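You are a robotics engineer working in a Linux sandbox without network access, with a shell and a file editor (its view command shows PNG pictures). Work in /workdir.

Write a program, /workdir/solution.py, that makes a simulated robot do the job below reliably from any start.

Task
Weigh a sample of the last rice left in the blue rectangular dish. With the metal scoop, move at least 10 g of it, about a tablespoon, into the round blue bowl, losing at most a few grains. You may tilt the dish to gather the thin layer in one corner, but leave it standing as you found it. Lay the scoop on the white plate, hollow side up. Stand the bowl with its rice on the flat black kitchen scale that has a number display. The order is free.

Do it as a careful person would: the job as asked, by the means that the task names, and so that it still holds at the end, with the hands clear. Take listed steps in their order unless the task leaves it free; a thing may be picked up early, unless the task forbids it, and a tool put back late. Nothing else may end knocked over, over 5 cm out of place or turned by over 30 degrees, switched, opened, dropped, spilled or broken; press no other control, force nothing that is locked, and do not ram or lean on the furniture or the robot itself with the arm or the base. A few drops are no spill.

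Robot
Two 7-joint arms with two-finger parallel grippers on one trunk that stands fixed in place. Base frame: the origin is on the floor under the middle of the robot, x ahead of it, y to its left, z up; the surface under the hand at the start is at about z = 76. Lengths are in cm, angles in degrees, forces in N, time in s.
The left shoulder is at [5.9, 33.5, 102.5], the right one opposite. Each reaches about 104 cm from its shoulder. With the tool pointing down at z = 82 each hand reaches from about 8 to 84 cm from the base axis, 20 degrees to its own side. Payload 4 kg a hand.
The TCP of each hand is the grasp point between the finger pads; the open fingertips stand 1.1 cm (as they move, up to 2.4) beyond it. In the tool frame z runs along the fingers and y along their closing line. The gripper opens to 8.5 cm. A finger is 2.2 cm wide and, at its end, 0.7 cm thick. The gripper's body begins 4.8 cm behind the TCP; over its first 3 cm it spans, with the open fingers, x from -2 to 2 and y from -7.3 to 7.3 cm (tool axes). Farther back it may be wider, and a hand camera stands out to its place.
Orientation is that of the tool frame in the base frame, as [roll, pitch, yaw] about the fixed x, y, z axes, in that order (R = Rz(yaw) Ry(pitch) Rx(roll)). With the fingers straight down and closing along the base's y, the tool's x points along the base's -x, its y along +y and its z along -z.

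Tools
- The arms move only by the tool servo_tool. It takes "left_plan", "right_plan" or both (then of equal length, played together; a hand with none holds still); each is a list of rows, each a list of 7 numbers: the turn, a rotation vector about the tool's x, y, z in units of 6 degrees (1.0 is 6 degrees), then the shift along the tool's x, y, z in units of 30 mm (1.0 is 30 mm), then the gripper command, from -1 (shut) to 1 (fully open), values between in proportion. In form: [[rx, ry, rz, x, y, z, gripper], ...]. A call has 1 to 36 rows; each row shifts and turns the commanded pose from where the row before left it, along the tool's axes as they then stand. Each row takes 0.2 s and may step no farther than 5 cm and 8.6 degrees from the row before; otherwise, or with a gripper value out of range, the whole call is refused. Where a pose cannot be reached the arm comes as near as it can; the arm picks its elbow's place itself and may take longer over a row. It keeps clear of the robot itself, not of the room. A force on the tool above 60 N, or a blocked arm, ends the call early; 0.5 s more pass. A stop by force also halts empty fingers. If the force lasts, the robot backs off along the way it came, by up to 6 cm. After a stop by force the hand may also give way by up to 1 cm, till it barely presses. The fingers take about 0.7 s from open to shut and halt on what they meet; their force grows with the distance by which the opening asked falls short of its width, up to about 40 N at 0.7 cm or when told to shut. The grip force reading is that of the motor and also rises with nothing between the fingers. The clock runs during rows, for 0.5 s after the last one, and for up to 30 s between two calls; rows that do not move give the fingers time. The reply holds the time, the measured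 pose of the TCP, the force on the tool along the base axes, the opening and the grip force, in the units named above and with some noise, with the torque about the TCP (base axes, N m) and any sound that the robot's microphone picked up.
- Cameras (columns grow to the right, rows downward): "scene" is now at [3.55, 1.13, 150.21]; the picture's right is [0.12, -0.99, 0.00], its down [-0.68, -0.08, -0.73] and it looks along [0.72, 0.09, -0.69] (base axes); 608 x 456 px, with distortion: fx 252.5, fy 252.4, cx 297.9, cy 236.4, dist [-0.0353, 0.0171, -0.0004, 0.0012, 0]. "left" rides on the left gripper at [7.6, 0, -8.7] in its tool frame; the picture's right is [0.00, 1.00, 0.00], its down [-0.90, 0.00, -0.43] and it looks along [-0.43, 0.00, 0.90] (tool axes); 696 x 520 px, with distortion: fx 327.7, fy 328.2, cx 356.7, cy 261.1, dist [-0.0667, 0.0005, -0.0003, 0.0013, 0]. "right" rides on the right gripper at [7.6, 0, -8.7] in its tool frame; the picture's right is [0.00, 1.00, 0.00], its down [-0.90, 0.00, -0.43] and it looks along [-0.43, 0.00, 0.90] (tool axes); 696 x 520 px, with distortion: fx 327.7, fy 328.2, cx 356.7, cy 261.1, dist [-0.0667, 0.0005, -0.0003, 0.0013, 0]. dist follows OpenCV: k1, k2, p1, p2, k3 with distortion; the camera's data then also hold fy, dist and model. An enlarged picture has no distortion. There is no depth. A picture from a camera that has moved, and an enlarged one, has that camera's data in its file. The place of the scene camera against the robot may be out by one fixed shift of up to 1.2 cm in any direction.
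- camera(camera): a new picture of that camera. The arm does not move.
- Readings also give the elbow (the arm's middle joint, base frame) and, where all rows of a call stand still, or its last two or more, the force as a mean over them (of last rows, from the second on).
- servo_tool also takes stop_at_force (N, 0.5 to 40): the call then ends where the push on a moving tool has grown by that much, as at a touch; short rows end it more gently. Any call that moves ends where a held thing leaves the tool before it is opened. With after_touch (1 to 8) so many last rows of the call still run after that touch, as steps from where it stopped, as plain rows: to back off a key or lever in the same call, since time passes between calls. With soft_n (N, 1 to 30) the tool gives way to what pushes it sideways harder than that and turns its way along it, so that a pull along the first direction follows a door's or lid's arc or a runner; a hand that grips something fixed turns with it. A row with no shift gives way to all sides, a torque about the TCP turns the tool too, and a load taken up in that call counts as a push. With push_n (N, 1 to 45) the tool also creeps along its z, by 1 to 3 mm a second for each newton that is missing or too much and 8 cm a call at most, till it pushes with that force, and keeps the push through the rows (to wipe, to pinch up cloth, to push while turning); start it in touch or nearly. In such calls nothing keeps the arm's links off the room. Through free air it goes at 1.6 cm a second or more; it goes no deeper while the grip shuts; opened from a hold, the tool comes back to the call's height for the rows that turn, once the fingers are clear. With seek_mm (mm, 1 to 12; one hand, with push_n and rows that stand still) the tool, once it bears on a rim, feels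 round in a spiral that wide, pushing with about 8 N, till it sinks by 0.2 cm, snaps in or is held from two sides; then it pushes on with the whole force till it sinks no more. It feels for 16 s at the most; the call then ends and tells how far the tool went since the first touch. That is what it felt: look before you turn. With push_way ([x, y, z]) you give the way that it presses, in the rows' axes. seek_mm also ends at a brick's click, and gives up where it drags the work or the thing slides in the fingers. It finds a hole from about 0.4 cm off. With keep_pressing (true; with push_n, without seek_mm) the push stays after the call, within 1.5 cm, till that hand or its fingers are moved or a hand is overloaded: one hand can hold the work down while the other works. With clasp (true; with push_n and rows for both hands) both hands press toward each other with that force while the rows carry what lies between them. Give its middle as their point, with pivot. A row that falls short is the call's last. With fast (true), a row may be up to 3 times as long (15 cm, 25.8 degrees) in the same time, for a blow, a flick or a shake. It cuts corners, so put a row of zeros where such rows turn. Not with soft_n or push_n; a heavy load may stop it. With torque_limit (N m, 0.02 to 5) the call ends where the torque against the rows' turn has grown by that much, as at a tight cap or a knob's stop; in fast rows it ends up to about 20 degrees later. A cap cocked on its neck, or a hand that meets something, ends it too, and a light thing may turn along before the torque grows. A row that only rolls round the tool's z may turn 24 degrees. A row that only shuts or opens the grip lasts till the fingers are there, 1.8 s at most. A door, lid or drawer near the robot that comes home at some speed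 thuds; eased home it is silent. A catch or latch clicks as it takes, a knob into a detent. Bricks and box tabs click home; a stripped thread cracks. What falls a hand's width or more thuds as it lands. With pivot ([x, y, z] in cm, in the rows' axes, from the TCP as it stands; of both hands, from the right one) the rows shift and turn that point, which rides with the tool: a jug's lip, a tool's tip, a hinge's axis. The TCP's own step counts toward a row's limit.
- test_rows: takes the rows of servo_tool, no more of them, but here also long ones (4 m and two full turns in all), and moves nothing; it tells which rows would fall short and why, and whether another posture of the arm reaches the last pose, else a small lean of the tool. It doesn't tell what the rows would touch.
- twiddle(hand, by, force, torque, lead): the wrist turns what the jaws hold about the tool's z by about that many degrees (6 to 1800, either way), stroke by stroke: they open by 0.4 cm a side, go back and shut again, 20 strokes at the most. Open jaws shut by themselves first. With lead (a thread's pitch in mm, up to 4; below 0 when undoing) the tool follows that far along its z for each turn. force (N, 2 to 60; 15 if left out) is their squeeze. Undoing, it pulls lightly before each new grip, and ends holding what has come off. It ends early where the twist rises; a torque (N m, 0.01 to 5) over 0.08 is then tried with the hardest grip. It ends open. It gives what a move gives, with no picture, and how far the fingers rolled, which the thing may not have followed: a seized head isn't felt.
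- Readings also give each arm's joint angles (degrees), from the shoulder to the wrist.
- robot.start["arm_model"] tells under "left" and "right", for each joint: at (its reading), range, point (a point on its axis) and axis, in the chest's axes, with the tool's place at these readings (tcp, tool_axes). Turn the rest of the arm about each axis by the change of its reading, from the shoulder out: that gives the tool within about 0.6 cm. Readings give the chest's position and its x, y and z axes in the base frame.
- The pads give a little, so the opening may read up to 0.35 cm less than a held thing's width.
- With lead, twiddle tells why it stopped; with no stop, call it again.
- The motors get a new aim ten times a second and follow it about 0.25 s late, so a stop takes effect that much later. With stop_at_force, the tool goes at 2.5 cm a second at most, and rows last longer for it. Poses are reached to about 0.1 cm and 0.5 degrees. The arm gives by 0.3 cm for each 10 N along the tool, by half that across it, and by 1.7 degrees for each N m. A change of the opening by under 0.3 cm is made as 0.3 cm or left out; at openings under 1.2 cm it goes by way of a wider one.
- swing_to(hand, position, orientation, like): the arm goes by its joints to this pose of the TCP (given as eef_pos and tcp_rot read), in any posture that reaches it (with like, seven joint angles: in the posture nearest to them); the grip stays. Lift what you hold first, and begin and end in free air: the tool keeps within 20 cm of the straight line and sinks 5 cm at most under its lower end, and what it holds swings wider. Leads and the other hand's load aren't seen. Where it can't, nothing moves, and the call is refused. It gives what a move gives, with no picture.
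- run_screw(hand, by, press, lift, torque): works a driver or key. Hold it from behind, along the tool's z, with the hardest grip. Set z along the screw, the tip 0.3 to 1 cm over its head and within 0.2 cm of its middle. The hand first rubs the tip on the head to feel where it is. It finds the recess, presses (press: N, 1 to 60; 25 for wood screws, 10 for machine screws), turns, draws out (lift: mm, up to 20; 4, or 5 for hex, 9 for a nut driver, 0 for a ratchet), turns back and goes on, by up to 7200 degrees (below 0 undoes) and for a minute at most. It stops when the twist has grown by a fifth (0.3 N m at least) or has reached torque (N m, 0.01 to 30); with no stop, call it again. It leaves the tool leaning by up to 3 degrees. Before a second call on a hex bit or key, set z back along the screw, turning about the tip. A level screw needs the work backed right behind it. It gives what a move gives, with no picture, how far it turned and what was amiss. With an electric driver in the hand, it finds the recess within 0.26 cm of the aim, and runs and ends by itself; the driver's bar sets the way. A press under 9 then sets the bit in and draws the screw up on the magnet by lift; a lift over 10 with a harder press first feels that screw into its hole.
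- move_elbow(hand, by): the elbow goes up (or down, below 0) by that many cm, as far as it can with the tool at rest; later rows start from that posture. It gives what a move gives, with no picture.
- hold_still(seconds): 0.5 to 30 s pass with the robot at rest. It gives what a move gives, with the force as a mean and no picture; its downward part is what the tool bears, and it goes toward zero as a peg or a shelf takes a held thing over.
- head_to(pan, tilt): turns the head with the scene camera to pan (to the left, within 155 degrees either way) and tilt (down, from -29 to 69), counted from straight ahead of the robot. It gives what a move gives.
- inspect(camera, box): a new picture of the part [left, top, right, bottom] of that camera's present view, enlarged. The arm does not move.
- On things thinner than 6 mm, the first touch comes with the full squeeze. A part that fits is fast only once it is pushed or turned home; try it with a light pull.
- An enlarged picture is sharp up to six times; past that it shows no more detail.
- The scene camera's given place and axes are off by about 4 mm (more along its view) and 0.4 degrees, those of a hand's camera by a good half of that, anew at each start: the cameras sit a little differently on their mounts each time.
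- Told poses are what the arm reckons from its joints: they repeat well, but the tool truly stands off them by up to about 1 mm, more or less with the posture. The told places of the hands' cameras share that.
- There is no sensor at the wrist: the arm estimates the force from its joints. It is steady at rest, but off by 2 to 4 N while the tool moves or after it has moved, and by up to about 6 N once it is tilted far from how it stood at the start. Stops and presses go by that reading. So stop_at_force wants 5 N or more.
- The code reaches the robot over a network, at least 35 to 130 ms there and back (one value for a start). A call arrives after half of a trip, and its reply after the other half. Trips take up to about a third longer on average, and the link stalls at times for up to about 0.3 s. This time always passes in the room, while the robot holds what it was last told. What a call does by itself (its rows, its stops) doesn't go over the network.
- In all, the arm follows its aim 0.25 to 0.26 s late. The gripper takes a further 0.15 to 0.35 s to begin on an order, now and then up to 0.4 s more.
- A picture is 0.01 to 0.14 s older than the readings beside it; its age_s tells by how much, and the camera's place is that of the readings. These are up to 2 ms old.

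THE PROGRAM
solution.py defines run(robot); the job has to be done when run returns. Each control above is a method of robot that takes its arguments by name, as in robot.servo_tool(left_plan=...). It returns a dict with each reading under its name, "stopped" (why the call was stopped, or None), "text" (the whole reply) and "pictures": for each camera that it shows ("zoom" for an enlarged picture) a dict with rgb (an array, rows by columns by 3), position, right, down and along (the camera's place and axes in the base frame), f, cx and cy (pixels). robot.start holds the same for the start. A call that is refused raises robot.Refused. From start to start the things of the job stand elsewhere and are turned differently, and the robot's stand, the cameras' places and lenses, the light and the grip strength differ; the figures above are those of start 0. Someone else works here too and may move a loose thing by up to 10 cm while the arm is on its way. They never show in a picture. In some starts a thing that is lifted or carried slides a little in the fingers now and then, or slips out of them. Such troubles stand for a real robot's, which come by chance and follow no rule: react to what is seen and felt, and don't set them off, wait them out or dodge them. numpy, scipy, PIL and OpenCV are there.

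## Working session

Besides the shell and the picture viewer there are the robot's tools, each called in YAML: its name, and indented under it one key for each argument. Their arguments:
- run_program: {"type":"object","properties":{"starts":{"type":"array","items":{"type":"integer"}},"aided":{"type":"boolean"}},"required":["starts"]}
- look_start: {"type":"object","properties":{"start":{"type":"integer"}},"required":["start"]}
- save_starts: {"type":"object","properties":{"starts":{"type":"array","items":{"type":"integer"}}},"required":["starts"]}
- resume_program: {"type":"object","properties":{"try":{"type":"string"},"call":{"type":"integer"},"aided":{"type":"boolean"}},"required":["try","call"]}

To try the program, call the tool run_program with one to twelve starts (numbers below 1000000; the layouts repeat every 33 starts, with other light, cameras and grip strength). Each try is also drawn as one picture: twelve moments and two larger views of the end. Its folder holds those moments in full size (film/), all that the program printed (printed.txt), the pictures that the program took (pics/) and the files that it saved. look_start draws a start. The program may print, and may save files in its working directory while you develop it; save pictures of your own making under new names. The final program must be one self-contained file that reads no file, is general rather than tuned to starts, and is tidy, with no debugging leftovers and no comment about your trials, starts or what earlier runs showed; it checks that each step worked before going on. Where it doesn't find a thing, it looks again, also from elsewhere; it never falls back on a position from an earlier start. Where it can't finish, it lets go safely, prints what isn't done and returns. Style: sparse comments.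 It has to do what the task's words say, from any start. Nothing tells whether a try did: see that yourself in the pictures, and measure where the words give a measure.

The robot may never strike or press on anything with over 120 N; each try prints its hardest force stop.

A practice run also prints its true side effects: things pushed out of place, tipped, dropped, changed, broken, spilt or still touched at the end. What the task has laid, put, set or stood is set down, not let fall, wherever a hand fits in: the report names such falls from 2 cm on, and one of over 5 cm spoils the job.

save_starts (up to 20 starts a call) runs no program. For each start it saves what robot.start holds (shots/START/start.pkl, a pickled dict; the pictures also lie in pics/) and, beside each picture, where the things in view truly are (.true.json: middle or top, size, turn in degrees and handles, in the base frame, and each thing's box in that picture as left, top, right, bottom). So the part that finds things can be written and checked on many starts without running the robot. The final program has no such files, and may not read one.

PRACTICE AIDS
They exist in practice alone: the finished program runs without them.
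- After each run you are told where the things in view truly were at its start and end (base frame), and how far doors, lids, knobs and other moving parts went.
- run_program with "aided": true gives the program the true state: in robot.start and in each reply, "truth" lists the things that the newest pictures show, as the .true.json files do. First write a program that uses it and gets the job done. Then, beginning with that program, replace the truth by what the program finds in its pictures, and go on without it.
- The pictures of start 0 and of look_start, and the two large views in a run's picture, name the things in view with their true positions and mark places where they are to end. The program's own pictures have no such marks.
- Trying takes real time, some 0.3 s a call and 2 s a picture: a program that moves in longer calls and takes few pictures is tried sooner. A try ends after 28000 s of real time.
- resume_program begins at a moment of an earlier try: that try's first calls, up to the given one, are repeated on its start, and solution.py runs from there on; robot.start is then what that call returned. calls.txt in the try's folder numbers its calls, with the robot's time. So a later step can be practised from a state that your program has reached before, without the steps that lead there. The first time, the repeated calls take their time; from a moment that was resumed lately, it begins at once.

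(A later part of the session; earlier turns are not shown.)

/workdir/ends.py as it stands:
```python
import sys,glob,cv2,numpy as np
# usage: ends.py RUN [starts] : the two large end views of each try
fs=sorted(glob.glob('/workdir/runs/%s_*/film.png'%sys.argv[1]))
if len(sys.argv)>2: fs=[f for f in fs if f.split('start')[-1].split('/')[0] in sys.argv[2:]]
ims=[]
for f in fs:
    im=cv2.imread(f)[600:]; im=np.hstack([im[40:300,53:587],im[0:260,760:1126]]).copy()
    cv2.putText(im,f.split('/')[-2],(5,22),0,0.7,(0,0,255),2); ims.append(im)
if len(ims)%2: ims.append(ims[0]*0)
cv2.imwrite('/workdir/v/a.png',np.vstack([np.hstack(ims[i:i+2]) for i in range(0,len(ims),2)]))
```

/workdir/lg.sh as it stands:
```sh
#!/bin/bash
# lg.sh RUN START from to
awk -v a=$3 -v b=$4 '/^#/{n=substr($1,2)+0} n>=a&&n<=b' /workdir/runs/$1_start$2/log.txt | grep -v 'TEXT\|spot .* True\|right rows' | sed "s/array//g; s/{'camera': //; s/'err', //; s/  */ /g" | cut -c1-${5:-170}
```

```bash
cd /workdir && cat p_see.py p_dev.py
```

```text
# ---------------------------------------------------------------- seeing

Fit = namedtuple("Fit", "pose score seen")
GRAINY = 0.3


class View:
    """A picture, its camera, and which pixels are not covered by the hand or what it holds."""

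    def __init__(self, picture):
        self.rgb = np.asarray(picture["rgb"])
        self.eye = np.array(picture["position"], float)
        self.axes = np.array([picture["right"], picture["down"], picture["along"]], float)
        self.focal = np.array([picture["f"], picture.get("fy", picture["f"])])
        self.centre = np.array([picture["cx"], picture["cy"]])
        self.dist = picture.get("dist", [0] * 5)
        smooth = cv2.GaussianBlur(self.rgb.astype(np.float32), (0, 0), 0.9) + 14
        light = np.log(smooth.mean(2))
        self.channels = {"light": light, "crisp": light - cv2.GaussianBlur(light, (0, 0), 3.5),
                         "dark blue": np.log(smooth[..., 2] / smooth[..., 0]) - 0.6 * light}
        self.whiteness = np.log(smooth.min(2) / np.percentile(smooth[::4, ::4].min(2), 90)).astype(np.float32)
        self.free = np.zeros(self.rgb.shape[:2], np.float32)
        self.free[4:-4, 4:-4] = 1

    def project(self, points):
        p = (np.asarray(points, float) - self.eye) @ self.axes.T
        depth = np.maximum(p[..., 2], 0.5)
        x, y = p[..., 0] / depth, p[..., 1] / depth
        k1, k2, p1, p2, k3 = self.dist
        r2 = np.minimum(x * x + y * y, 3.0)
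        radial = 1 + r2 * (k1 + r2 * (k2 + r2 * k3))
        return np.stack([x * radial + 2 * p1 * x * y + p2 * (r2 + 2 * x * x),
                         y * radial + 2 * p2 * x * y + p1 * (r2 + 2 * y * y)], -1) * self.focal + self.centre

    def hide(self, points, margin=0):
        hull = cv2.convexHull(np.clip(self.project(points), -4000, 4000).astype(np.int32))
        cv2.fillConvexPoly(self.free, hull, 0)
        if margin:
            cv2.polylines(self.free, [hull], True, 0, 2 * margin)

    def hide_glare(self):
        glare = (cv2.blur(self.rgb.min(2), (3, 3)) > 247).astype(np.uint8)
        self.free[cv2.erode(glare, np.ones((9, 9))) > 0] = 0


def sample(image, uv):
    uv = np.asarray(uv, np.float32)
    if uv.ndim == 2:
        return sample(image, uv[None])[0]
    return cv2.remap(image, uv[..., 0], uv[..., 1], cv2.INTER_LINEAR)


def outline(thing, pose, eye):
    """Points on the thing's outlines, their directions and their signs, in the thing's own frame."""
    curves = thing.curves(apply(inv(pose), eye))
    return (np.vstack([c for c, _ in curves]), np.vstack([np.gradient(c, axis=0) for c, _ in curves]),
            np.concatenate([np.full(len(c), sign) for c, sign in curves]))


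def edge_profiles(view, thing, pose, reach):
    """How much each spot within reach pixels across the outline looks like an edge with a smooth side."""
    points, along, sign = outline(thing, pose, view.eye)
    uv = view.project(apply(pose, points))
    tangent = view.project(apply(pose, points + 0.1 * along)) - uv
    tangent /= norm(tangent, axis=1)[:, None] + 1e-9
    normal = np.c_[-tangent[:, 1], tangent[:, 0]]
    offsets = np.arange(-reach - 11.5, reach + 11.51, 0.5)
    across = uv[:, None] + normal[:, None] * offsets[:, None]
    values = np.mean([sample(view.channels[thing.channel], across + k * tangent[:, None]) for k in (-2, 0, 2)], 0)
    step = (values[:, 6:] - values[:, :-6]) / thing.contrast
    rough = cv2.blur(np.abs(step), (15, 1))
    rough = np.minimum(rough[:, 7:-33], rough[:, 33:-7])
    step = np.where(sign[:, None] == 0, np.abs(step), np.maximum(step * sign[:, None], 0))[:, 20:-20]
    step *= np.clip(0.5 * step / (rough + 1e-6) - 0.8, 0, 1) * (sample(view.free, across[:, 23:-23]) > 0.99)
    return points, uv, normal, offsets[23:-23], step


def judge(view, thing, pose):
    """The share of the visible outline that has an edge right on it."""
    near = max(1, round(thing.rough * view.focal[0] / norm(view.eye - pose[:3, 3])))
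    _, uv, _, _, step = edge_profiles(view, thing, pose, near)
    visible = sample(view.free, uv) > 0.99
    hits = np.minimum(step.max(1), 1)[visible].sum()
    return Fit(pose, hits / (0.75 * visible.sum() + 0.25 * len(uv)), visible.mean())


def refine(view, thing, pose, frame, slack, reaches):
    """Move the pose onto the edges; slack is the expected error along and about the axes of frame."""
    slack = np.array(slack, float)
    local = inv(frame) @ pose
    x = np.zeros(6)
    loose = np.flatnonzero(slack)
    for reach in reaches:
        pose = frame @ motion(x) @ local
        points, uv, normal, offsets, step = edge_profiles(view, thing, pose, reach)
        best = ((np.minimum(step, 1) + 0.3 * np.sqrt(step)) * np.exp(-0.5 * (offsets / reach) ** 2)).argmax(1)
        strength = np.clip(step[np.arange(len(best)), best], 0, 1) ** 2
        moved = [view.project(apply(frame @ motion(x + 0.01 * np.eye(6)[k]) @ local, points)) for k in loose]
        J = np.stack([((m - uv) * normal).sum(1) / 0.01 for m in moved], 1)
        change = np.zeros(len(loose))
        for _ in range(4):
            weight = 0.2 * strength / (1 + ((offsets[best] - J @ change) / max(1.0, 0.3 * reach)) ** 2)
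            change = np.linalg.solve((J.T * weight) @ J + np.diag(slack[loose] ** -2),
                                     (J.T * weight) @ offsets[best] - x[loose] / slack[loose] ** 2)
        x[loose] += change
    return judge(view, thing, frame @ motion(x) @ local)


def proposals(view, thing, low, high, count):
    """Likely places on the table within a box: a search of the outline in the picture laid flat."""
    cell, pad, bins = 0.4, 40, 24
    z = TABLE + thing.height
    xs, ys = (np.arange(a - pad * cell, b + (pad + 1) * cell, cell / 2) for a, b in zip(low, high))
    uv = view.project(np.stack(np.broadcast_arrays(xs[:, None], ys[None, :], z), -1))
    flat = sample(view.channels[thing.channel], uv)
    free = cv2.erode(sample(view.free, uv), np.ones((3, 3)))
    gx, gy = (cv2.Sobel(flat, -1, *d) / (4 * thing.contrast) for d in ((0, 1), (1, 0)))
    size, angle = cv2.cartToPolar(gx, gy)
    size = np.minimum(size, 1) * (free > 0.99)
    direction = np.round(angle * bins / (2 * np.pi)).astype(np.int16) % bins
    maps = np.array([cv2.dilate(size * (direction == k), np.ones((4, 4)))[::2, ::2] for k in range(bins)])
    maps = np.maximum(maps, 0.8 * np.maximum(np.roll(maps, 1, 0), np.roll(maps, -1, 0)))
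    if thing.name == SCOOP.name:
        maps = np.maximum(maps, np.roll(maps, bins // 2, 0))
    maps -= maps.mean(0)
    maps[:, free[::2, ::2] < 0.99] = 0.2
    nx, ny = maps.shape[1] - 2 * pad, maps.shape[2] - 2 * pad
    middle = (np.array(low) + high) / 2
    best, best_yaw = np.full((nx, ny), -1.0, np.float32), np.zeros((nx, ny))
    for yaw in thing.yaws:
        pose = standing(*middle, yaw) @ thing.rests[0]
        points, along, sign = (a[::2] for a in outline(thing, pose, view.eye))
        rays = apply(pose, points) - view.eye
        cells = (view.eye[:2] + rays[:, :2] * (z - view.eye[2]) / rays[:, 2:] - middle) / cell
        cells = np.clip(np.round(cells).astype(int) + pad, 0, 2 * pad)
        along = along @ pose[:3, :3].T
        rising = np.arctan2(-along[:, 0], along[:, 1]) + np.pi * (sign < 0)
        total = np.zeros((nx, ny), np.float32)
        for (i, j), k in zip(cells, np.round(rising * bins / (2 * np.pi)).astype(int) % bins):
            total += maps[k, i:i + nx, j:j + ny]
        best_yaw[total > best] = yaw
        best = np.maximum(best, total)
    found = []
    for _ in range(count):
        i, j = np.unravel_index(best.argmax(), best.shape)
        found.append(standing(low[0] + i * cell, low[1] + j * cell, best_yaw[i, j]))
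        best[max(0, i - 2):i + 3, max(0, j - 2):j + 3] = -1
    return found


def ranked(fits):
    return sorted(fits, key=lambda fit: -fit.score)


def best_of(fits):
    return ranked(fits)[0]


def fit_on_table(view, thing, guess, reaches=(0.6, 0.45, 0.3, 0.2, 0.1)):
    place = level(guess)
    pixels = view.focal[0] / norm(view.eye - place[:3, 3])
    reaches = [max(2, round(cm * pixels)) for cm in reaches]
    fit = best_of(refine(view, thing, place @ rest, place @ shift(0, 0, 2 + rest[2, 3]), thing.slack, reaches)
                  for rest in thing.rests)
    return fit._replace(score=fit.score * tone_match(view, thing, fit.pose) * thing.possible(fit.pose))


def tone_match(view, thing, pose):
    """Falls from 1 to 0 as more of what should be white looks dark, or the other way round."""
    wrong = [0]
    for points, white in thing.tones:
        uv = view.project(apply(pose, points))
        seen = sample(view.free, uv) > 0.99
        bright = sample(view.whiteness, uv) > -0.7
        wrong.append(np.count_nonzero(seen & (bright != white)) / (0.7 * seen.sum() + 0.3 * len(seen)))
    return np.clip(1.6 - 2 * max(wrong), 0, 1)


def fit_nearby(view, thing, best):
    """The scoop's shadow and highlights run alongside its true edges, so poses beside a fit are tried too."""
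    for sides, angles in (((-2, -1, 0, 1, 2), (-12, -6, 0, 6, 12)), ((-0.4, 0, 0.4), (-3, 0, 3))):
        middle = level(best.pose) @ shift(6, 0, 0)
        nearby = [middle @ shift(0, side, 0) @ turn("z", a) @ shift(-6, 0, 0) for side in sides for a in angles]
        best = best_of([best] + [fit_on_table(view, thing, guess, (0.45, 0.3, 0.2, 0.1)) for guess in nearby])
    return best


def find(view, thing, low, high):
    """The best fit of the thing standing on the table within a box."""
    fits = [fit_on_table(view, thing, guess) for guess in proposals(view, thing, low, high, 8)]
    best = best_of(fits)
    if thing.name != SCOOP.name:
        return best
    rival = best_of([fit for fit in fits if apart(fit.pose, best.pose)[0] > 4] or fits)
    return best_of(fit_nearby(view, thing, fit) for fit in (best, rival))


def find_in_dish(view, dish):
    """Rice defeats the search above, so every way in which the scoop can lie along the dish is tried."""
    upright = SCOOP_IN_DISH._replace(rests=SCOOP_IN_DISH.rests[:1])
    fits = ranked(fit_on_table(view, upright, dish @ shift(x, y, 0) @ turn("z", yaw), (0.9, 0.6, 0.3))
                  for x in (-8, -6.2, -4.4) for y in np.linspace(-6, 6, 11) for yaw in range(-20, 21, 8))
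    return fit_nearby(view, SCOOP_IN_DISH, best_of(fit_on_table(view, SCOOP_IN_DISH, fit.pose) for fit in fits[:8]))


def box_corners(xs, ys, zs):
    return np.array([(x, y, z) for x in xs for y in ys for z in zs], float)


def hide_fingers(view, tool, opening):
    view.free[-60:] = 0
    half = opening / 2
    tip = 2.4 - 1.3 * (opening / 8.5) ** 2
    for side in (1, -1):
        pad = box_corners((-1.1, 1.1), (half, half + 0.8), [tip])
        joint = box_corners((-1.4, 1.4), (half, half + 1.5), [tip - 4.0])
        link = box_corners((-1.9, 1.9), (half - 0.3, half + 1.5), [tip - 5.2])
        knuckle = box_corners((-1.9, 1.9), (half, half + 3.6), [tip - 6.5])
        body = box_corners((-2.0, 2.0), (0.5, 7.3), [-6.5])
        for a, b in ((pad, joint), (joint, link), (link, knuckle), (knuckle, body)):
            view.hide(apply(tool, np.vstack([a, b]) * [1, side, 1]), 8)


def varied(pose, pivot, moves):
    return [pose @ pivot @ motion(move) @ inv(pivot) for move in moves]


def fit_held_scoop(view, expected, margin):
    """The scoop at its expected pose, or sagged, twisted or slid in the fingers if that scores a margin better."""
    def settle(pose, moves, reaches):
        return [refine(view, SCOOP, start, start @ PINCH, [0.7, 0.15, 0.5, 6, 6, 1.5], reaches)
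                for start in varied(pose, PINCH, moves)]

    def sagged(x, z, twist, sag):
        """It sags about the handle's thick end, behind the pinch."""
        return x - 0.025 * max(sag, 0), 0, z - 0.055 * max(sag, 0), twist, sag, 0

    likely = [sagged(x, 0, 0, sag) for x in (-0.8, 0, 0.8) for sag in range(-18, 31, 6)]
    unlikely = [sagged(x, z, twist, sag) for x, z in ((-1.5, 0), (1.5, 0), (0, -1), (0, 0)) for twist in (-35, 0, 35)
                for sag in range(-21, 36, 7)]
    nudges = [sign * np.array(move) for sign in (-1, 1) for move in
              [(0.4, 0, 0, 0, 0, 0), (0, 0, 0.4, 0, 2, 0), (0, 0, 0, 7, 0, 0), (0, 0, 0, 0, 3, 0)]]
    same, = settle(expected, [np.zeros(6)], (5, 3, 2))
    fits = [same._replace(score=same.score + margin * (same.score > 0.6))]
    for moves, good in ((likely, 0.95), (unlikely, 0.7)):
        if best_of(fits).score < good:
            for fit in ranked(settle(expected, moves, (14, 9, 6, 4, 3)))[:3]:
                for _ in range(2):
                    fit = best_of([fit] + settle(fit.pose, nudges, (7, 5, 3, 2)))
                fits.append(fit)
    return best_of(fits)


def fit_held_bowl(view, expected):
    moves = [(0, 0, z, roll, sag, 0) for z in (0, -0.8) for roll in (-12, 0, 12) for sag in range(-4, 29, 6)]
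    return best_of(refine(view, BOWL, start, start @ RIM, [0.3, 0.7, 0.7, 5, 6, 0], (30, 20, 12, 8, 5, 3))
                   for start in varied(expected, RIM, moves))


def grain_area(view, frame, half_x, half_y, inside):
    """Square cm of grainy texture on the frame's xy plane, counted where inside(x, y) holds."""
    cell = 0.06
    x, y = np.meshgrid(np.arange(-half_x, half_x, cell), np.arange(-half_y, half_y, cell), indexing="ij")
    uv = view.project(apply(frame, np.stack([x, y, 0 * x], -1)))
    flat = cv2.GaussianBlur(sample(view.channels["light"], uv), (0, 0), 1.0)
    gx, gy = (cv2.Sobel(flat, -1, *d) / (8 * cell) for d in ((1, 0), (0, 1)))
    a, b, c = (cv2.GaussianBlur(m, (0, 0), 0.25 / cell) for m in (gx * gx, gx * gy, gy * gy))
    weaker = np.sqrt(np.maximum((a + c) / 2 - np.hypot((a - c) / 2, b), 0))
    return np.count_nonzero((weaker > GRAINY) & inside(x, y)) * cell ** 2




# ================================================================ DEV ONLY
import glob as _glob, pickle as _pk, time as _tm, sys as _sys
np.set_printoptions(precision=2, suppress=True, linewidth=200)
import builtins as _bi
def print(*a, **k):
    with open('log.txt', 'a') as f: _bi.print(*a, file=f)
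    if a and str(a[0]).startswith(('Setback', 'Not done', 'Traceback')): _bi.print(*a)
_D = {'n': 0, 'truth': {}, 'clock': 0}
_NAMES = {'dish': 'oven dish', 'bowl': 'cereal bowl', 'plate': 'side plate', 'scale': 'kitchen scale', 'scoop': 'flour scoop'}
class _Proxy:
    def __init__(s, r):
        s._r = r; s.start = r.start; s.Refused = r.Refused; s._old = None
        if globals().get('_REPLAY'):
            s._old = _glob.glob('/workdir/runs/%s_*' % _REPLAY[0])[0]; s.start = _pk.load(open(s._old + '/start.pkl', 'rb'))
        _pk.dump(dict(s.start), open('start.pkl', 'wb'))
    def __getattr__(s, name):
        f = getattr(s._r, name)
        def call(**kw):
            _D['n'] += 1; fn = '%s%03d.pkl' % ('c' if name in ('camera', 'inspect') else 's', _D['n'])
            if s._old and _D['n'] <= _REPLAY[1]: r = _pk.load(open(s._old + '/' + fn, 'rb'))
            else:
                try: r = f(**kw)
                except s.Refused as e: r = {'refused': str(e)}
            _pk.dump(dict(r), open(fn, 'wb'))
            if 'refused' in r: print('#%d %s REFUSED %s' % (_D['n'], name, r['refused'])); raise s.Refused(r['refused'])
            if r.get('clock', 0) > globals().get('_LIMIT', 330) and name == 'servo_tool': raise RuntimeError('dev time limit')
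            t = r.get('truth')
            if t: _D['truth'] = {x['name']: x for x in (t['things'] if isinstance(t, dict) else t)}
            who = '/'.join(fr.f_code.co_name for fr in (_sys._getframe(k) for k in (4, 3, 2)) if fr.f_code.co_name not in ('move', 'play', 'look', 'carry', 'call', 'w'))
            if name == 'servo_tool':
                for h in ('left', 'right'):
                    if h + '_plan' in kw:
                        print('#%d t=%.1f %s %s rows=%d' % (_D['n'], r['clock'], who, h, len(kw[h + '_plan'])), r[h + '_eef_pos'], 'F', r[h + '_ft_force'], 'op', r[h + '_opening'], r[h + '_gripper_force'], [int(a) for a in r[h + '_joint angles']], r['stopped'] or '')
                if r['stopped'] or 'out of reach' in r['text'] or 'sound' in r['text'] or 'heard' in r['text']: print('   TEXT', r['text'][:500].replace('\n', ' | '))
            elif name in ('camera', 'inspect'):
                print('#%d %s %s' % (_D['n'], who, kw))
            else: print('#%d t=%.1f %s' % (_D['n'], r['clock'], name), kw.get('hand'), r.get(str(kw.get('hand')) + '_joint angles'))
            return r
        return call
def _wrap(owner, name, show):
    f = owner[name] if isinstance(owner, dict) else getattr(owner, name)
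    def w(*a, **k):
        r = f(*a, **k); show(r, *a, **k); return r
    owner.__setitem__(name, w) if isinstance(owner, dict) else setattr(owner, name, w)
def _show_find(f, view, thing, low, high):
    t = _D['truth'].get(_NAMES.get(thing.name))
    c = apply(level(f.pose), (2.25, 0.45, 0)) if thing.name == 'scoop' else f.pose[:3, 3]
    print('    find %s %.2f seen %.2f' % (thing.name, f.score, f.seen), c[:2], '%.0f' % yaw_of(f.pose), ('err', c[:2] - t['centre'][:2], t['yaw'], t['tilt']) if t else '')
def _show_held(f, view, expected, margin):
    D = inv(expected @ PINCH) @ f.pose @ PINCH; t = _D['truth'].get('flour scoop')
    c = apply(f.pose @ inv(LYING[0]), [[2.25, 0.45, 2.07], [-4.35, 0.4, 2.5]])
    print('    held %.2f' % f.score, D[:3, 3], Rotation.from_matrix(D[:3, :3]).as_rotvec(degrees=True).round(1), 'lip', apply(f.pose, LIP), ('err', c[0] - t['centre'], c[1] - t['handles'][0], t['centre']) if t else '')
_wrap(globals(), 'find', _show_find); _wrap(globals(), 'fit_held_scoop', _show_held)
_wrap(globals(), 'fit_held_bowl', lambda f, v, e: print('    heldbowl %.2f' % f.score, apply(f.pose, (0, 0, 3.4)), np.degrees(f.pose[:2, 2]), _D['truth'].get('cereal bowl')))
_wrap(globals(), 'grain_area', lambda r, *a, **k: print('    grain %.1f' % r))
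_wrap(Job, 'spot', lambda r, s, v, th, **k: print('    spot', th.name, r, s.places[th.name][:2, 3] if r else ''))
_run = run
def run(robot):
    p = _Proxy(robot)
    try: (globals().get('_experiment') or _run)(p)
    except Exception:
        import traceback; print(traceback.format_exc())
    print('END')
    try:
        p.inspect(camera='scene', box=[330, 130, 608, 338])
    except Exception as e: print(e)
```

```bash
cd /workdir && bash lg.sh 026 228 1 56 220
```

```text
#1 t=15.8 swing_to left [-4.1, 32.3, -5.8, 49.8, 1.1, 95.8, 169.9]
#2 t=18.8 swing_to right [6.7, 31.1, -4.0, 51.7, -0.1, 93.5, 170.4]
#3 survey 'left'}
#4 survey 'right'}
 find sandwich press handle 0.97 seen 1.00 [ 71.24 -12.21] -1 
 find dish 0.95 seen 1.00 [64. 1.45] 90 (([ 0. , -0.55]), 90.0, 0)
 find scale 1.00 seen 1.00 [ 69.81 -46.46] 0 (([ 0.01, -0.46]), -90.0, 0)
 find bowl 0.97 seen 1.00 [ 63.04 -23.31] 0 (([ 0.14, -0.41]), 88.0, 0)
 find scoop 0.89 seen 1.00 [66.06 25.6 ] -6 (([ 0.26, -0.8 ]), 172.0, 0)
 find plate 0.94 seen 0.99 [70.32 45.63] 0 (([ 0.02, -0.47]), 177.0, 0)
#5 t=25.8 approach_scoop left rows=23 [60.85, 26.14, 83.45] F [3.1, 0.4, 3.3] op 4.92 0.0 [-14, 47, -30, 132, -18, -51, 29] 
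#6 approach_scoop 'left'}
 find scoop 0.85 seen 0.84 [65.75 26.5 ] -8 (([-0.05, 0.1 ]), 172.0, 0)
#7 t=29.4 left rows=4 [60.59, 27.23, 78.65] F [2.6, 1.6, 3.9] op 4.92 0.1 [-16, 56, -29, 132, -11, -57, 29] 
#8 t=31.3 shut_on_handle/set_fingers left rows=1 [60.59, 27.23, 78.68] F [2.3, 1.2, 4.6] op 1.95 38.6 [-16, 56, -29, 132, -11, -57, 29] 
#9 look_past_scoop 'left'}
 held 0.87 [0. 0.17 0.02] [-4. 0.3 1.4] lip [76.8 25.03 75.94] (([0.01, 0.06, 0.03]), ([-0.05, 0.17, 0.12]), [65.8, 26.8, 78.0])
 grain 0.4
#10 t=33.5 left rows=5 [60.98, 27.34, 91.68] F [1.8, 0.4, 0.5] op 1.83 38.7 [-20, 31, -32, 130, -21, -32, 30] 
#11 t=36.7 left rows=12 [63.12, 15.18, 97.6] F [0.1, 1.2, 2.5] op 1.83 39.0 [-26, 48, -60, 77, 19, 55, 74] 
#12 look_past_scoop 'left'}
 held 0.68 [-0.03 -0.18 -1.25] [-4.6 -4.3 1.4] lip [63.64 1.36 88.3 ] (([-0.66, -0.87, 0.96]), ([-0.21, 0.48, -1. ]), [64.1, 12.0, 93.1])
 grain 17.6
 find dish 0.81 seen 0.60 [64.19 1.98] 90 (([ 0.19, -0.02]), 90.0, 0)
#13 t=39.7 left rows=3 [63.44, 14.41, 92.84] F [1.0, -0.9, 2.8] op 1.77 38.4 [-8, 45, -46, 75, 33, 60, 66] 
#14 t=44.7 left rows=22 [63.49, 9.26, 87.11] F [1.2, 0.3, 0.3] op 1.68 38.9 [-27, 63, -63, 87, 26, 33, 78] 
#15 t=46.7 left rows=6 [63.48, 9.94, 94.6] F [-0.9, 0.8, 0.8] op 1.68 38.4 [-29, 57, -67, 84, 22, 41, 77] 
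#16 look_past_scoop 'left'}
 held 0.81 [-0.27 0.18 0.52] [-3.6 4.1 1.1] lip [64.18 -4.97 87.78] (([-0.12, 0.05, 0.27]), ([-0.2 , -0.01, 0.43]), [64.2, 5.4, 92.0])
 grain 8.4
#17 t=48.1 left rows=1 [63.52, 9.86, 98.08] F [-1.4, 1.8, -0.6] op 1.68 38.4 [-29, 55, -69, 81, 20, 45, 76] 
#18 t=48.9 left rows=1 [63.23, 9.24, 98.45] F [-1.4, -0.2, 2.2] op 1.68 38.3 [-29, 54, -70, 83, 22, 43, 78] 
#19 look_past_scoop 'left'}
 held 0.91 [ 0.1 0.13 -0.13] [ 1.6 -0. -0.4] lip [63.83 -5.62 91.37] (([-0.02, -0.05, 0.16]), ([-0.13, -0.02, 0.27]), [63.9, 4.8, 95.8])
 grain 8.4
 find dish 0.65 seen 0.32 [64.21 2.05] 90 (([0.21, 0.05]), 90.0, 0)
#20 t=50.9 left rows=4 [63.12, 9.13, 91.6] F [-1.0, 1.8, 1.0] op 1.68 38.5 [-28, 58, -65, 87, 24, 35, 78] 
#21 t=54.7 left rows=10 [63.12, 9.35, 83.9] F [-0.4, 1.1, 6.7] op 1.68 39.3 [-27, 65, -60, 90, 28, 28, 79] 
#22 t=56.8 reseat/set_fingers left rows=1 [63.13, 9.4, 83.92] F [0.1, 0.6, 2.9] op 3.39 0.0 [-27, 65, -60, 90, 27, 28, 79] 
#23 t=58.6 left rows=6 [63.51, 9.6, 82.5] F [-0.4, 1.4, 1.9] op 3.39 0.1 [-22, 68, -58, 76, 19, 46, 71] 
#24 t=59.8 shut_on_handle/set_fingers left rows=1 [63.5, 9.61, 82.49] F [-0.7, 1.6, 2.1] op 1.89 38.1 [-22, 68, -58, 76, 19, 46, 71] 
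#25 look_past_scoop 'left'}
 held 0.82 [-0.23 -0.05 0.09] [-4.5 -1.1 0.7] lip [63.75 -5.51 76.82] (([-0.02, -0.07, 0.05]), ([ 0.06, -0.11, 0.18]), [63.8, 5.0, 81.2])
 grain 8.9
#26 t=61.8 left rows=5 [63.83, 9.67, 94.36] F [-0.9, 0.7, 1.7] op 0.0 31.5 [-22, 59, -62, 70, 14, 58, 68] stopped in row 5 (left hand): the held thing left the tool; the commanded pose is now the measured one
Setback: a move was stopped (stopped in row 5 (left hand): the held thing left the tool; the commanded pose is now the measured one).
#27 t=62.6 regroup/set_fingers left rows=1 [63.84, 9.67, 94.35] F [-0.1, 1.0, 1.4] op 0.0 31.3 [-22, 59, -62, 70, 14, 58, 68] 
#28 t=64.6 regroup/set_fingers left rows=1 [63.84, 9.67, 94.36] F [0.0, 1.0, 1.3] op 4.83 0.0 [-22, 59, -62, 70, 14, 58, 68] 
#29 t=65.6 left rows=2 [63.85, 9.7, 100.04] F [-0.1, 0.1, 1.7] op 4.83 0.1 [-21, 55, -63, 65, 12, 64, 66] 
#30 t=68.8 swing_to left [-23.4, 16.0, -10.2, 79.8, -10.0, 73.9, 97.8]
#31 t=71.0 swing_to right [-19.2, 23.6, -9.7, 67.0, -6.6, 83.4, 123.1]
#32 t=73.4 left rows=5 [51.27, 18.82, 109.66] F [-0.5, 2.1, 2.9] op 4.83 0.2 [-9, 7, -19, 96, -14, 55, 79] 
#33 view_from_above 'left'}
 find scoop 0.48 seen 0.53 [75.34 0.01] -80 (([11.34, -7.59]), 90.0, 20)
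#34 t=79.2 approach_scoop left rows=7 [64.59, 12.25, 87.87] F [-1.2, 0.8, 0.0] op 4.83 0.0 [-11, 53, -25, 71, -22, 57, 99] 
#35 approach_scoop 'left'}
 find scoop 0.00 seen 0.65 [67.17 10.65] 85 (([3.17, 3.05]), 90.0, 20)
#36 t=84.4 left rows=4 [63.99, 12.25, 84.03] F [-1.0, -0.2, 2.3] op 4.83 0.0 [-12, 56, -25, 75, -23, 51, 102] stopped in row 4 (left hand): the force on the tool changed by as much as was asked; the commanded pose now li
#37 t=85.4 left rows=1 [64.01, 12.55, 84.34] F [-1.4, 0.0, 1.6] op 4.83 0.0 [-12, 56, -25, 75, -23, 51, 102] 
#38 t=87.3 shut_on_handle/set_fingers left rows=1 [64.03, 12.45, 84.33] F [-0.9, 0.8, 1.3] op 1.8 38.7 [-12, 56, -25, 75, -23, 51, 102] 
#39 look_past_scoop 'left'}
 held 0.84 [-0.07 0.19 0.33] [-6.9 2.4 -1. ] lip [64.16 -2.7 76.45] (([ 0.04, -0.13, -0.03]), ([ 0.05, -0.08, 0.14]), [64.2, 7.6, 81.5])
 grain 11.4
Setback: the fingers did not get a good grip on the scoop.
#40 t=89.1 regroup/set_fingers left rows=1 [64.02, 12.45, 84.33] F [-1.1, 0.9, 1.1] op 4.89 0.1 [-12, 56, -25, 75, -23, 51, 102] 
#41 t=91.2 left rows=4 [64.01, 12.39, 99.81] F [0.3, 0.0, 2.6] op 4.89 0.1 [-11, 44, -26, 65, -22, 68, 90] 
#42 t=94.1 swing_to left [-24.0, 16.3, -11.4, 79.6, -9.6, 74.2, 97.2]
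#43 t=95.8 swing_to right [-19.2, 23.7, -9.8, 66.8, -6.4, 83.6, 122.7]
#44 t=98.0 left rows=4 [52.0, 20.78, 109.67] F [-0.7, 2.1, 1.4] op 4.89 0.0 [-11, 7, -19, 95, -13, 56, 81] 
#45 view_from_above 'left'}
 find scoop 0.40 seen 0.24 [86.29 1.83] -1 (([22.09, -5.77]), 89.0, 20)
#46 t=103.3 approach_scoop left rows=7 [64.4, 12.3, 88.05] F [-1.4, 1.3, 1.6] op 4.89 0.0 [-11, 54, -25, 70, -22, 59, 100] 
#47 approach_scoop 'left'}
 find scoop 0.12 seen 0.96 [54.77 2.41] -97 (([-9.43, -5.19]), 89.0, 20)
#48 t=108.8 left rows=4 [64.26, 12.5, 84.34] F [0.2, 0.5, 2.9] op 4.89 0.4 [-11, 56, -24, 73, -23, 53, 102] stopped in row 4 (left hand): the force on the tool changed by as much as was asked; the commanded pose now lies
#49 t=110.3 left rows=1 [64.25, 12.5, 84.51] F [0.0, 1.2, 2.0] op 4.89 0.1 [-11, 56, -24, 73, -23, 53, 102] 
#50 t=111.7 shut_on_handle/set_fingers left rows=1 [64.26, 12.5, 84.52] F [0.2, 1.0, 1.9] op 1.77 39.3 [-11, 56, -24, 73, -23, 53, 102] 
#51 look_past_scoop 'left'}
 held 0.86 [-0.05 0.16 0.4 ] [-5.9 2.6 -0.7] lip [64.14 -2.61 76.41] (([ 0.08, -0.12, 0.07]), ([ 0.08, -0.1 , 0.34]), [64.3, 7.6, 81.5])
 grain 9.9
Setback: the fingers did not get a good grip on the scoop.
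#52 t=113.8 regroup/set_fingers left rows=1 [64.26, 12.5, 84.51] F [0.2, 1.1, 1.6] op 4.95 0.1 [-11, 56, -24, 73, -23, 53, 102] 
#53 t=115.1 left rows=4 [64.18, 12.47, 100.03] F [-1.2, 1.6, 1.2] op 4.95 0.1 [-10, 45, -24, 63, -22, 70, 91] 
#54 t=118.0 swing_to left [-24.0, 16.3, -11.2, 79.6, -9.7, 74.1, 97.2]
#55 t=119.7 swing_to right [-19.3, 23.6, -10.1, 67.0, -6.2, 83.4, 122.7]
#56 t=121.9 left rows=4 [52.0, 20.83, 109.71] F [0.1, 0.0, 1.7] op 4.95 0.0 [-11, 7, -18, 95, -14, 56, 81] 
```

```bash
cd /workdir && bash lg.sh 026 202 1 58 220
```

```text
#1 t=16.0 swing_to left [-3.7, 32.4, -4.8, 49.6, 0.6, 96.0, 169.9]
#2 t=20.2 swing_to right [7.2, 31.3, -3.1, 51.3, -0.3, 93.9, 170.7]
#3 survey 'left'}
#4 survey 'right'}
 find sandwich press handle 0.88 seen 0.88 [ 76.41 -16.72] -0 
 find dish 0.88 seen 0.73 [67.53 -4.56] 83 (([ 0.43, -0.16]), 82.0, 0)
 find scale 0.88 seen 0.88 [ 75.02 -51.16] 1 
 find bowl 1.00 seen 1.00 [ 66.24 -31.89] 0 (([ 0.24, -0.19]), 9.0, 0)
 find scoop 0.85 seen 1.00 [70.32 16.63] 1 (([ 0.32, -0.37]), -180.0, 0)
 find plate 0.94 seen 1.00 [74.27 37.63] 0 (([ 0.17, -0.17]), 92.0, 0)
#5 t=27.3 approach_scoop left rows=24 [65.14, 16.48, 83.55] F [-1.9, 1.3, -1.5] op 4.93 0.0 [41, 45, 22, 119, -20, -30, -11] 
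#6 approach_scoop 'left'}
 find scoop 0.83 seen 0.78 [69.69 16.91] 0 (([-0.31, -0.09]), -180.0, 0)
#7 t=30.9 left rows=4 [64.7, 16.93, 78.54] F [-0.8, 1.2, -1.3] op 4.93 0.0 [38, 52, 18, 119, -17, -37, -13] 
#8 t=32.3 shut_on_handle/set_fingers left rows=1 [64.7, 16.89, 78.59] F [-0.7, 1.0, -1.4] op 2.05 19.3 [38, 52, 18, 119, -17, -37, -13] 
#9 look_past_scoop 'left'}
 held 0.88 [ 0.03 0.13 -0.01] [3.7 1. 0.7] lip [81.16 16.71 75.69] (([ 0.05, -0.03, -0.15]), ([0.06, 0.06, 0.02]), [70.0, 17.1, 78.1])
 grain 0.9
#10 t=34.3 left rows=5 [64.91, 16.98, 89.15] F [-0.1, 1.6, -1.6] op 0.0 16.3 [42, 37, 25, 119, -19, -22, -6] stopped in row 5 (left hand): the held thing left the tool; the commanded pose is now the measured one
Setback: a move was stopped (stopped in row 5 (left hand): the held thing left the tool; the commanded pose is now the measured one).
#11 t=35.1 regroup/set_fingers left rows=1 [64.91, 16.98, 89.16] F [-0.7, 1.3, -2.1] op 0.0 16.5 [42, 37, 25, 119, -20, -22, -6] 
#12 t=36.8 regroup/set_fingers left rows=1 [64.91, 16.98, 89.16] F [-1.0, 1.4, -1.8] op 4.88 0.0 [42, 37, 25, 119, -20, -22, -6] 
#13 t=38.0 left rows=3 [64.89, 16.98, 100.05] F [-2.2, 0.6, -2.8] op 4.88 0.1 [56, 26, 43, 114, -25, -2, 1] 
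#14 t=43.7 swing_to left [-22.1, 16.0, -8.4, 79.7, -10.6, 74.4, 97.8]
#15 t=46.0 swing_to right [-19.5, 23.4, -10.3, 67.3, -6.0, 83.1, 122.4]
#16 t=47.3 left rows=3 [53.86, 26.15, 109.93] F [0.2, 1.9, -1.2] op 4.88 0.1 [-13, 8, -14, 94, -15, 56, 89] 
#17 view_from_above 'left'}
 find scoop 0.90 seen 1.00 [69.73 16.49] 4 (([ 0.33, -0.11]), -180.0, 21)
 find scoop 0.91 seen 1.00 [68.74 16.57] 4 (([-0.66, -0.03]), -180.0, 21)
 find scoop 0.88 seen 1.00 [68.5 16.86] 2 (([-0.9 , 0.26]), -180.0, 21)
 find scoop 0.83 seen 1.00 [66.72 16.52] 1 (([-2.68, -0.08]), -180.0, 21)
 find scoop 0.68 seen 1.00 [70.92 16.53] 7 (([ 1.52, -0.07]), -180.0, 21)
 find scoop 0.87 seen 1.00 [67.81 16.91] 3 (([-1.59, 0.31]), -180.0, 21)
#18 t=57.0 approach_scoop left rows=16 [64.55, 15.08, 83.63] F [-1.6, 1.2, -0.9] op 4.88 0.1 [59, 52, 43, 118, -4, -22, -41] 
#19 approach_scoop 'left'}
 find scoop 0.77 seen 0.81 [68.75 17.37] 1 (([-0.65, 0.77]), -180.0, 21)
#20 t=61.7 left rows=4 [63.49, 16.54, 78.6] F [-1.6, 0.9, -1.3] op 4.88 0.0 [53, 57, 38, 121, -2, -35, -41] 
#21 t=63.1 shut_on_handle/set_fingers left rows=1 [63.41, 16.44, 78.59] F [-1.9, 1.1, -1.0] op 2.24 17.8 [53, 57, 38, 122, -2, -35, -41] 
#22 look_past_scoop 'left'}
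 held 0.87 [0.43 0.29 0.02] [-0.9 -0.3 -1.3] lip [80.42 16.83 75.73] (([-0.09, -0.06, -0.09]), ([-0.08, 0.01, 0.02]), [69.4, 16.7, 78.1])
 grain 0.3
#23 t=65.4 left rows=5 [63.65, 16.45, 91.56] F [-1.6, 0.3, -4.6] op 2.16 17.7 [57, 37, 44, 120, 2, -16, -34] 
#24 t=69.0 left rows=15 [68.62, 10.39, 98.8] F [0.9, 6.1, 9.8] op 2.16 17.8 [4, 61, -14, 22, -15, 99, 74] 
#25 look_past_scoop 'left'}
 held 0.79 [-1.23 -0.31 -2.05] [-10.3 38. -5.7] lip [65.4 6.49 81.67] (([ 0.08, 0.08, -0.22]), ([ 0.39, 0.24, -0.3 ]), [67.7, 9.3, 92.6])
 grain 0.3
#26 t=72.2 left rows=4 [68.14, 2.05, 101.12] F [2.8, 1.3, 22.9] op 2.11 10.9 [0, 59, -24, 37, -26, 83, 80] 
#27 look_past_scoop 'left'}
 held 0.69 [ 3.29 0.01 -0.18] [ 21.3 -10.6 -2.8] lip [ 64.32 -11.84 86.05] (([-0.82, -9.22, 0.75]), ([-0.09, -4.13, -1.91]), [67.4, 5.4, 93.0])
 grain 0.0
 find dish 0.56 seen 0.26 [67.37 -4.22] 82 (([0.27, 0.18]), 82.0, 0)
 spot dish False 
#28 t=75.5 left rows=5 [69.7, 5.33, 100.38] F [-0.1, 1.2, -3.7] op 2.16 10.8 [-1, 61, -23, 33, -26, 86, 75] stopped in row 5 (left hand): the force on the tool passed its limit at 80 N (the readings are from after the st
Setback: a move was stopped (stopped in row 5 (left hand): the force on the tool passed its limit at 80 N (the readings are from after the stop); the commanded pose is now the measured one).
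#29 t=76.4 regroup/set_fingers left rows=1 [69.63, 5.27, 100.56] F [-0.1, 0.5, -2.1] op 2.11 10.7 [-1, 61, -23, 33, -26, 86, 74] 
#30 t=78.8 swing_to right [-19.7, 23.6, -10.5, 67.2, -6.3, 83.2, 122.6]
#31 t=79.9 left rows=2 [68.79, 4.72, 102.1] F [0.2, 0.7, -3.3] op 2.11 10.9 [0, 61, -24, 30, -27, 90, 72] 
#32 look_past_scoop 'left'}
 held 0.69 [ 1.33 0.09 -1.8 ] [41.4 28. -1.3] lip [69.57 -5.52 81.24] (([ 0.98, -6.07, -3.34]), ([-0.78, -3.96, -4. ]), [67.0, 5.8, 94.5])
 grain 0.0
 find dish 0.79 seen 0.65 [67.39 -4.31] 82 (([0.29, 0.09]), 82.0, 0)
#33 t=86.0 left rows=4 [69.17, 4.9, 97.22] F [0.3, 0.9, -2.3] op 2.11 10.6 [-2, 80, -103, 21, 51, 98, 54] 
#34 t=88.7 left rows=10 [69.29, 5.02, 93.53] F [0.5, 2.3, 0.3] op 2.09 11.2 [-4, 83, -102, 25, 51, 95, 54] stopped in row 7 (left hand): the force on the tool changed by as much as was asked; the commanded pose now lies 
#35 t=89.9 reseat/set_fingers left rows=1 [69.29, 4.97, 93.51] F [1.2, 1.7, -0.4] op 3.43 0.0 [-4, 83, -102, 25, 51, 95, 54] 
#36 t=92.3 left rows=19 [68.91, 4.65, 90.74] F [0.4, 1.9, -0.1] op 3.48 0.6 [-7, 85, -100, 35, 52, 88, 56] stopped in row 7 (left hand): the force on the tool changed by as much as was asked; the commanded pose now lies 
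#37 t=93.5 shut_on_handle/set_fingers left rows=1 [68.77, 4.64, 90.91] F [0.2, 1.7, 1.3] op 2.64 13.3 [-7, 84, -100, 34, 52, 89, 56] 
#38 look_past_scoop 'left'}
 held 0.67 [-1.55 -0.57 -1.71] [-42.3 16.6 5.6] lip [64.2 -7.43 71.39] (([ 0.67, -1.06, -7.1 ]), ([-0.53, 0.41, -8.17]), [66.3, 2.1, 85.5])
 grain 5.2
Setback: the fingers did not get a good grip on the scoop.
#39 t=96.7 regroup/set_fingers left rows=1 [68.9, 4.56, 90.73] F [0.7, 1.1, -1.9] op 4.88 0.1 [-8, 85, -100, 36, 52, 87, 55] 
#40 t=98.5 left rows=2 [68.23, 4.6, 99.95] F [0.0, 0.6, -1.1] op 4.88 0.1 [-5, 76, -99, 29, 48, 94, 54] 
#41 t=103.4 swing_to left [-24.0, 16.1, -11.2, 79.8, -9.6, 74.0, 97.4]
#42 t=104.3 swing_to right [-19.8, 23.6, -10.5, 67.1, -6.3, 83.3, 122.6]
#43 t=106.3 left rows=6 [50.96, 15.28, 109.67] F [-0.2, 2.2, -1.5] op 4.88 0.1 [-9, 4, -22, 102, -20, 44, 82] 
#44 view_from_above 'left'}
 find scoop 0.60 seen 0.44 [ 80.11 -13.31] -88 (([ 13.11, -17.11]), 61.0, 28)
 find scoop 0.63 seen 0.46 [ 80.43 -12.64] -85 (([ 13.43, -16.44]), 61.0, 28)
 find scoop 0.60 seen 0.46 [76.45 -9.87] 62 (([ 9.45, -13.67]), 61.0, 28)
 find scoop 0.60 seen 1.00 [65.12 -8.25] -24 (([ -1.88, -12.05]), 61.0, 28)
 find scoop 0.68 seen 0.52 [77.46 -9.48] 94 (([ 10.46, -13.28]), 61.0, 28)
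 find scoop 0.62 seen 0.34 [ 75.67 -10.21] -89 (([ 8.67, -14.01]), 61.0, 28)
 spot scoop False 
#45 t=113.2 left rows=3 [54.01, 26.3, 110.06] F [-0.8, 0.2, -1.3] op 4.88 0.1 [-16, 9, -16, 92, -14, 58, 89] 
#46 view_from_above 'left'}
 find scoop 0.52 seen 0.26 [89.73 -3.63] -2 (([22.73, -7.43]), 61.0, 28)
 find scoop 0.45 seen 0.29 [59.31 -6.36] -91 (([ -7.69, -10.16]), 61.0, 28)
 find scoop 0.53 seen 0.32 [64.2 -3.23] -125 (([-2.8 , -7.03]), 61.0, 28)
 find scoop 0.62 seen 0.95 [67.96 5.53] -124 (([0.96, 1.73]), 61.0, 28)
 find scoop 0.62 seen 0.38 [67.72 -2.26] 52 (([ 0.72, -6.06]), 61.0, 28)
 find scoop 0.59 seen 0.26 [61.67 -3.45] -136 (([-5.33, -7.25]), 61.0, 28)
 spot scoop False 
#47 t=120.3 left rows=5 [47.25, 6.5, 109.37] F [-0.6, 0.5, -1.8] op 4.88 0.0 [-5, 1, -27, 112, -33, 31, 85] 
#48 view_from_above 'left'}
 find scoop 0.00 seen 0.59 [52.07 -0.2 ] -87 (([-14.93, -4. ]), 61.0, 28)
 find scoop 0.30 seen 0.54 [71.26 8.03] -162 (([4.26, 4.23]), 61.0, 28)
 find scoop 0.58 seen 0.44 [76.27 -9.79] 63 (([ 9.27, -13.59]), 61.0, 28)
 find scoop 0.62 seen 0.79 [68.32 -9.96] -170 (([ 1.32, -13.76]), 61.0, 28)
 find scoop 0.58 seen 0.46 [ 77.7 -13.71] -109 (([ 10.7 , -17.51]), 61.0, 28)
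 find scoop 0.61 seen 0.62 [66.56 4.19] -134 (([-0.44, 0.39]), 61.0, 28)
 spot scoop False 
#49 t=127.0 left rows=3 [53.29, 17.21, 110.06] F [-0.5, 0.6, -0.8] op 4.88 0.1 [-13, 3, -20, 107, -30, 36, 97] 
#50 view_from_above 'left'}
 find scoop 0.67 seen 0.47 [ 80.21 -13.1 ] -88 (([ 13.21, -16.9 ]), 61.0, 28)
 find scoop 0.61 seen 0.43 [ 79.68 -15.13] -87 (([ 12.68, -18.93]), 61.0, 28)
 find scoop 0.51 seen 0.58 [75.09 -9.51] 88 (([ 8.09, -13.31]), 61.0, 28)
 find scoop 0.73 seen 1.00 [67.73 5.02] -127 (([0.73, 1.22]), 61.0, 28)
 find scoop 0.63 seen 0.37 [ 78.31 -13.54] -100 (([ 11.31, -17.34]), 61.0, 28)
 find scoop 0.62 seen 0.83 [69.08 -6.53] 177 (([ 2.08, -10.33]), 61.0, 28)
#51 t=135.7 approach_scoop left rows=11 [69.23, 8.08, 100.25] F [0.0, 1.3, -0.7] op 4.88 0.0 [19, 62, -9, 10, 7, 105, 104] 
Setback: a pose was out of reach.
#52 t=139.7 swing_to left [-23.1, 16.0, -9.8, 79.8, -10.3, 74.2, 97.8]
#53 t=142.1 swing_to right [-19.8, 23.5, -10.7, 67.2, -6.1, 83.2, 122.4]
#54 t=144.5 left rows=5 [52.64, 19.44, 109.77] F [0.2, 1.1, -1.2] op 4.88 0.1 [-11, 5, -18, 99, -18, 48, 85] 
#55 view_from_above 'left'}
 find scoop 0.41 seen 0.33 [90.07 -1.88] -7 (([23.07, -5.58]), 61.0, 28)
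 find scoop 0.59 seen 0.44 [80.18 -6.72] -89 (([ 13.18, -10.42]), 61.0, 28)
 find scoop 0.75 seen 1.00 [68.11 3.89] -132 (([1.11, 0.19]), 61.0, 28)
 find scoop 0.28 seen 0.31 [79.82 0.22] -20 (([12.82, -3.48]), 61.0, 28)
 find scoop 0.63 seen 1.00 [61.13 -2.86] 87 (([-5.87, -6.56]), 61.0, 28)
 find scoop 0.63 seen 0.88 [61.61 -2.38] -123 (([-5.39, -6.08]), 61.0, 28)
#56 t=152.3 approach_scoop left rows=9 [70.39, 7.01, 97.09] F [0.5, 0.9, 0.0] op 4.88 0.0 [21, 68, -15, 3, 14, 107, 108] 
Setback: a pose was out of reach.
#57 t=154.4 left rows=1 [67.1, 8.24, 100.06] F [1.9, 1.7, -1.6] op 4.88 0.1 [18, 55, -16, 27, 13, 96, 105] 
#58 t=157.6 swing_to left [-23.7, 15.9, -10.6, 80.1, -9.9, 73.8, 97.6]
```

```bash
cd /workdir && python3 ends.py 026; cat cm.py tr.py
```

```text
import sys,glob,pickle,numpy as np,cv2,os
# usage: cm.py run n1 n2 ... : montage of pickled camera replies
run=glob.glob('/workdir/runs/%s'%(sys.argv[1].replace(':','_start') if ':' in sys.argv[1] else sys.argv[1]+'*'))[0]
fs=sorted(glob.glob(run+'/**/c[0-9][0-9][0-9].pkl',recursive=True))
if len(sys.argv)>2: fs=[f for f in fs if str(int(f[-7:-4])) in sys.argv[2:]]
ims=[]
for f in fs:
    r=pickle.load(open(f,'rb')); im=np.ascontiguousarray(list(r['pictures'].values())[0]['rgb']); im=cv2.resize(im,(696,520))
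    cv2.putText(im,f[-7:-4],(5,25),0,0.9,(255,0,0),2); ims.append(im)
c=2 if len(ims)<=4 else 3 if len(ims)<=9 else 4
while len(ims)%c: ims.append(ims[0]*0)
M=np.vstack([np.hstack(ims[i:i+c]) for i in range(0,len(ims),c)])
if M.shape[1]>1800: M=cv2.resize(M,None,fx=1800/M.shape[1],fy=1800/M.shape[1],interpolation=cv2.INTER_AREA)
cv2.imwrite('/workdir/v/a.png',M[...,::-1])
import sys,pickle,glob
run,st,a,b=sys.argv[1:5]; names=sys.argv[5:] or ['flour scoop']
for n in range(int(a),int(b)+1):
    for f in glob.glob(f'runs/{run}_start{st}/[cs]{n:03d}.pkl'):
        r=pickle.load(open(f,'rb')); t=r.get('truth')
        if t:
            th={x['name']:x for x in (t['things'] if isinstance(t,dict) else t)}
            print(n,r.get('clock'),[(k,th[k].get('centre'),th[k].get('yaw'),th[k].get('tilt')) for k in names if k in th])
        else: print(n,r.get('clock'),'-')
```

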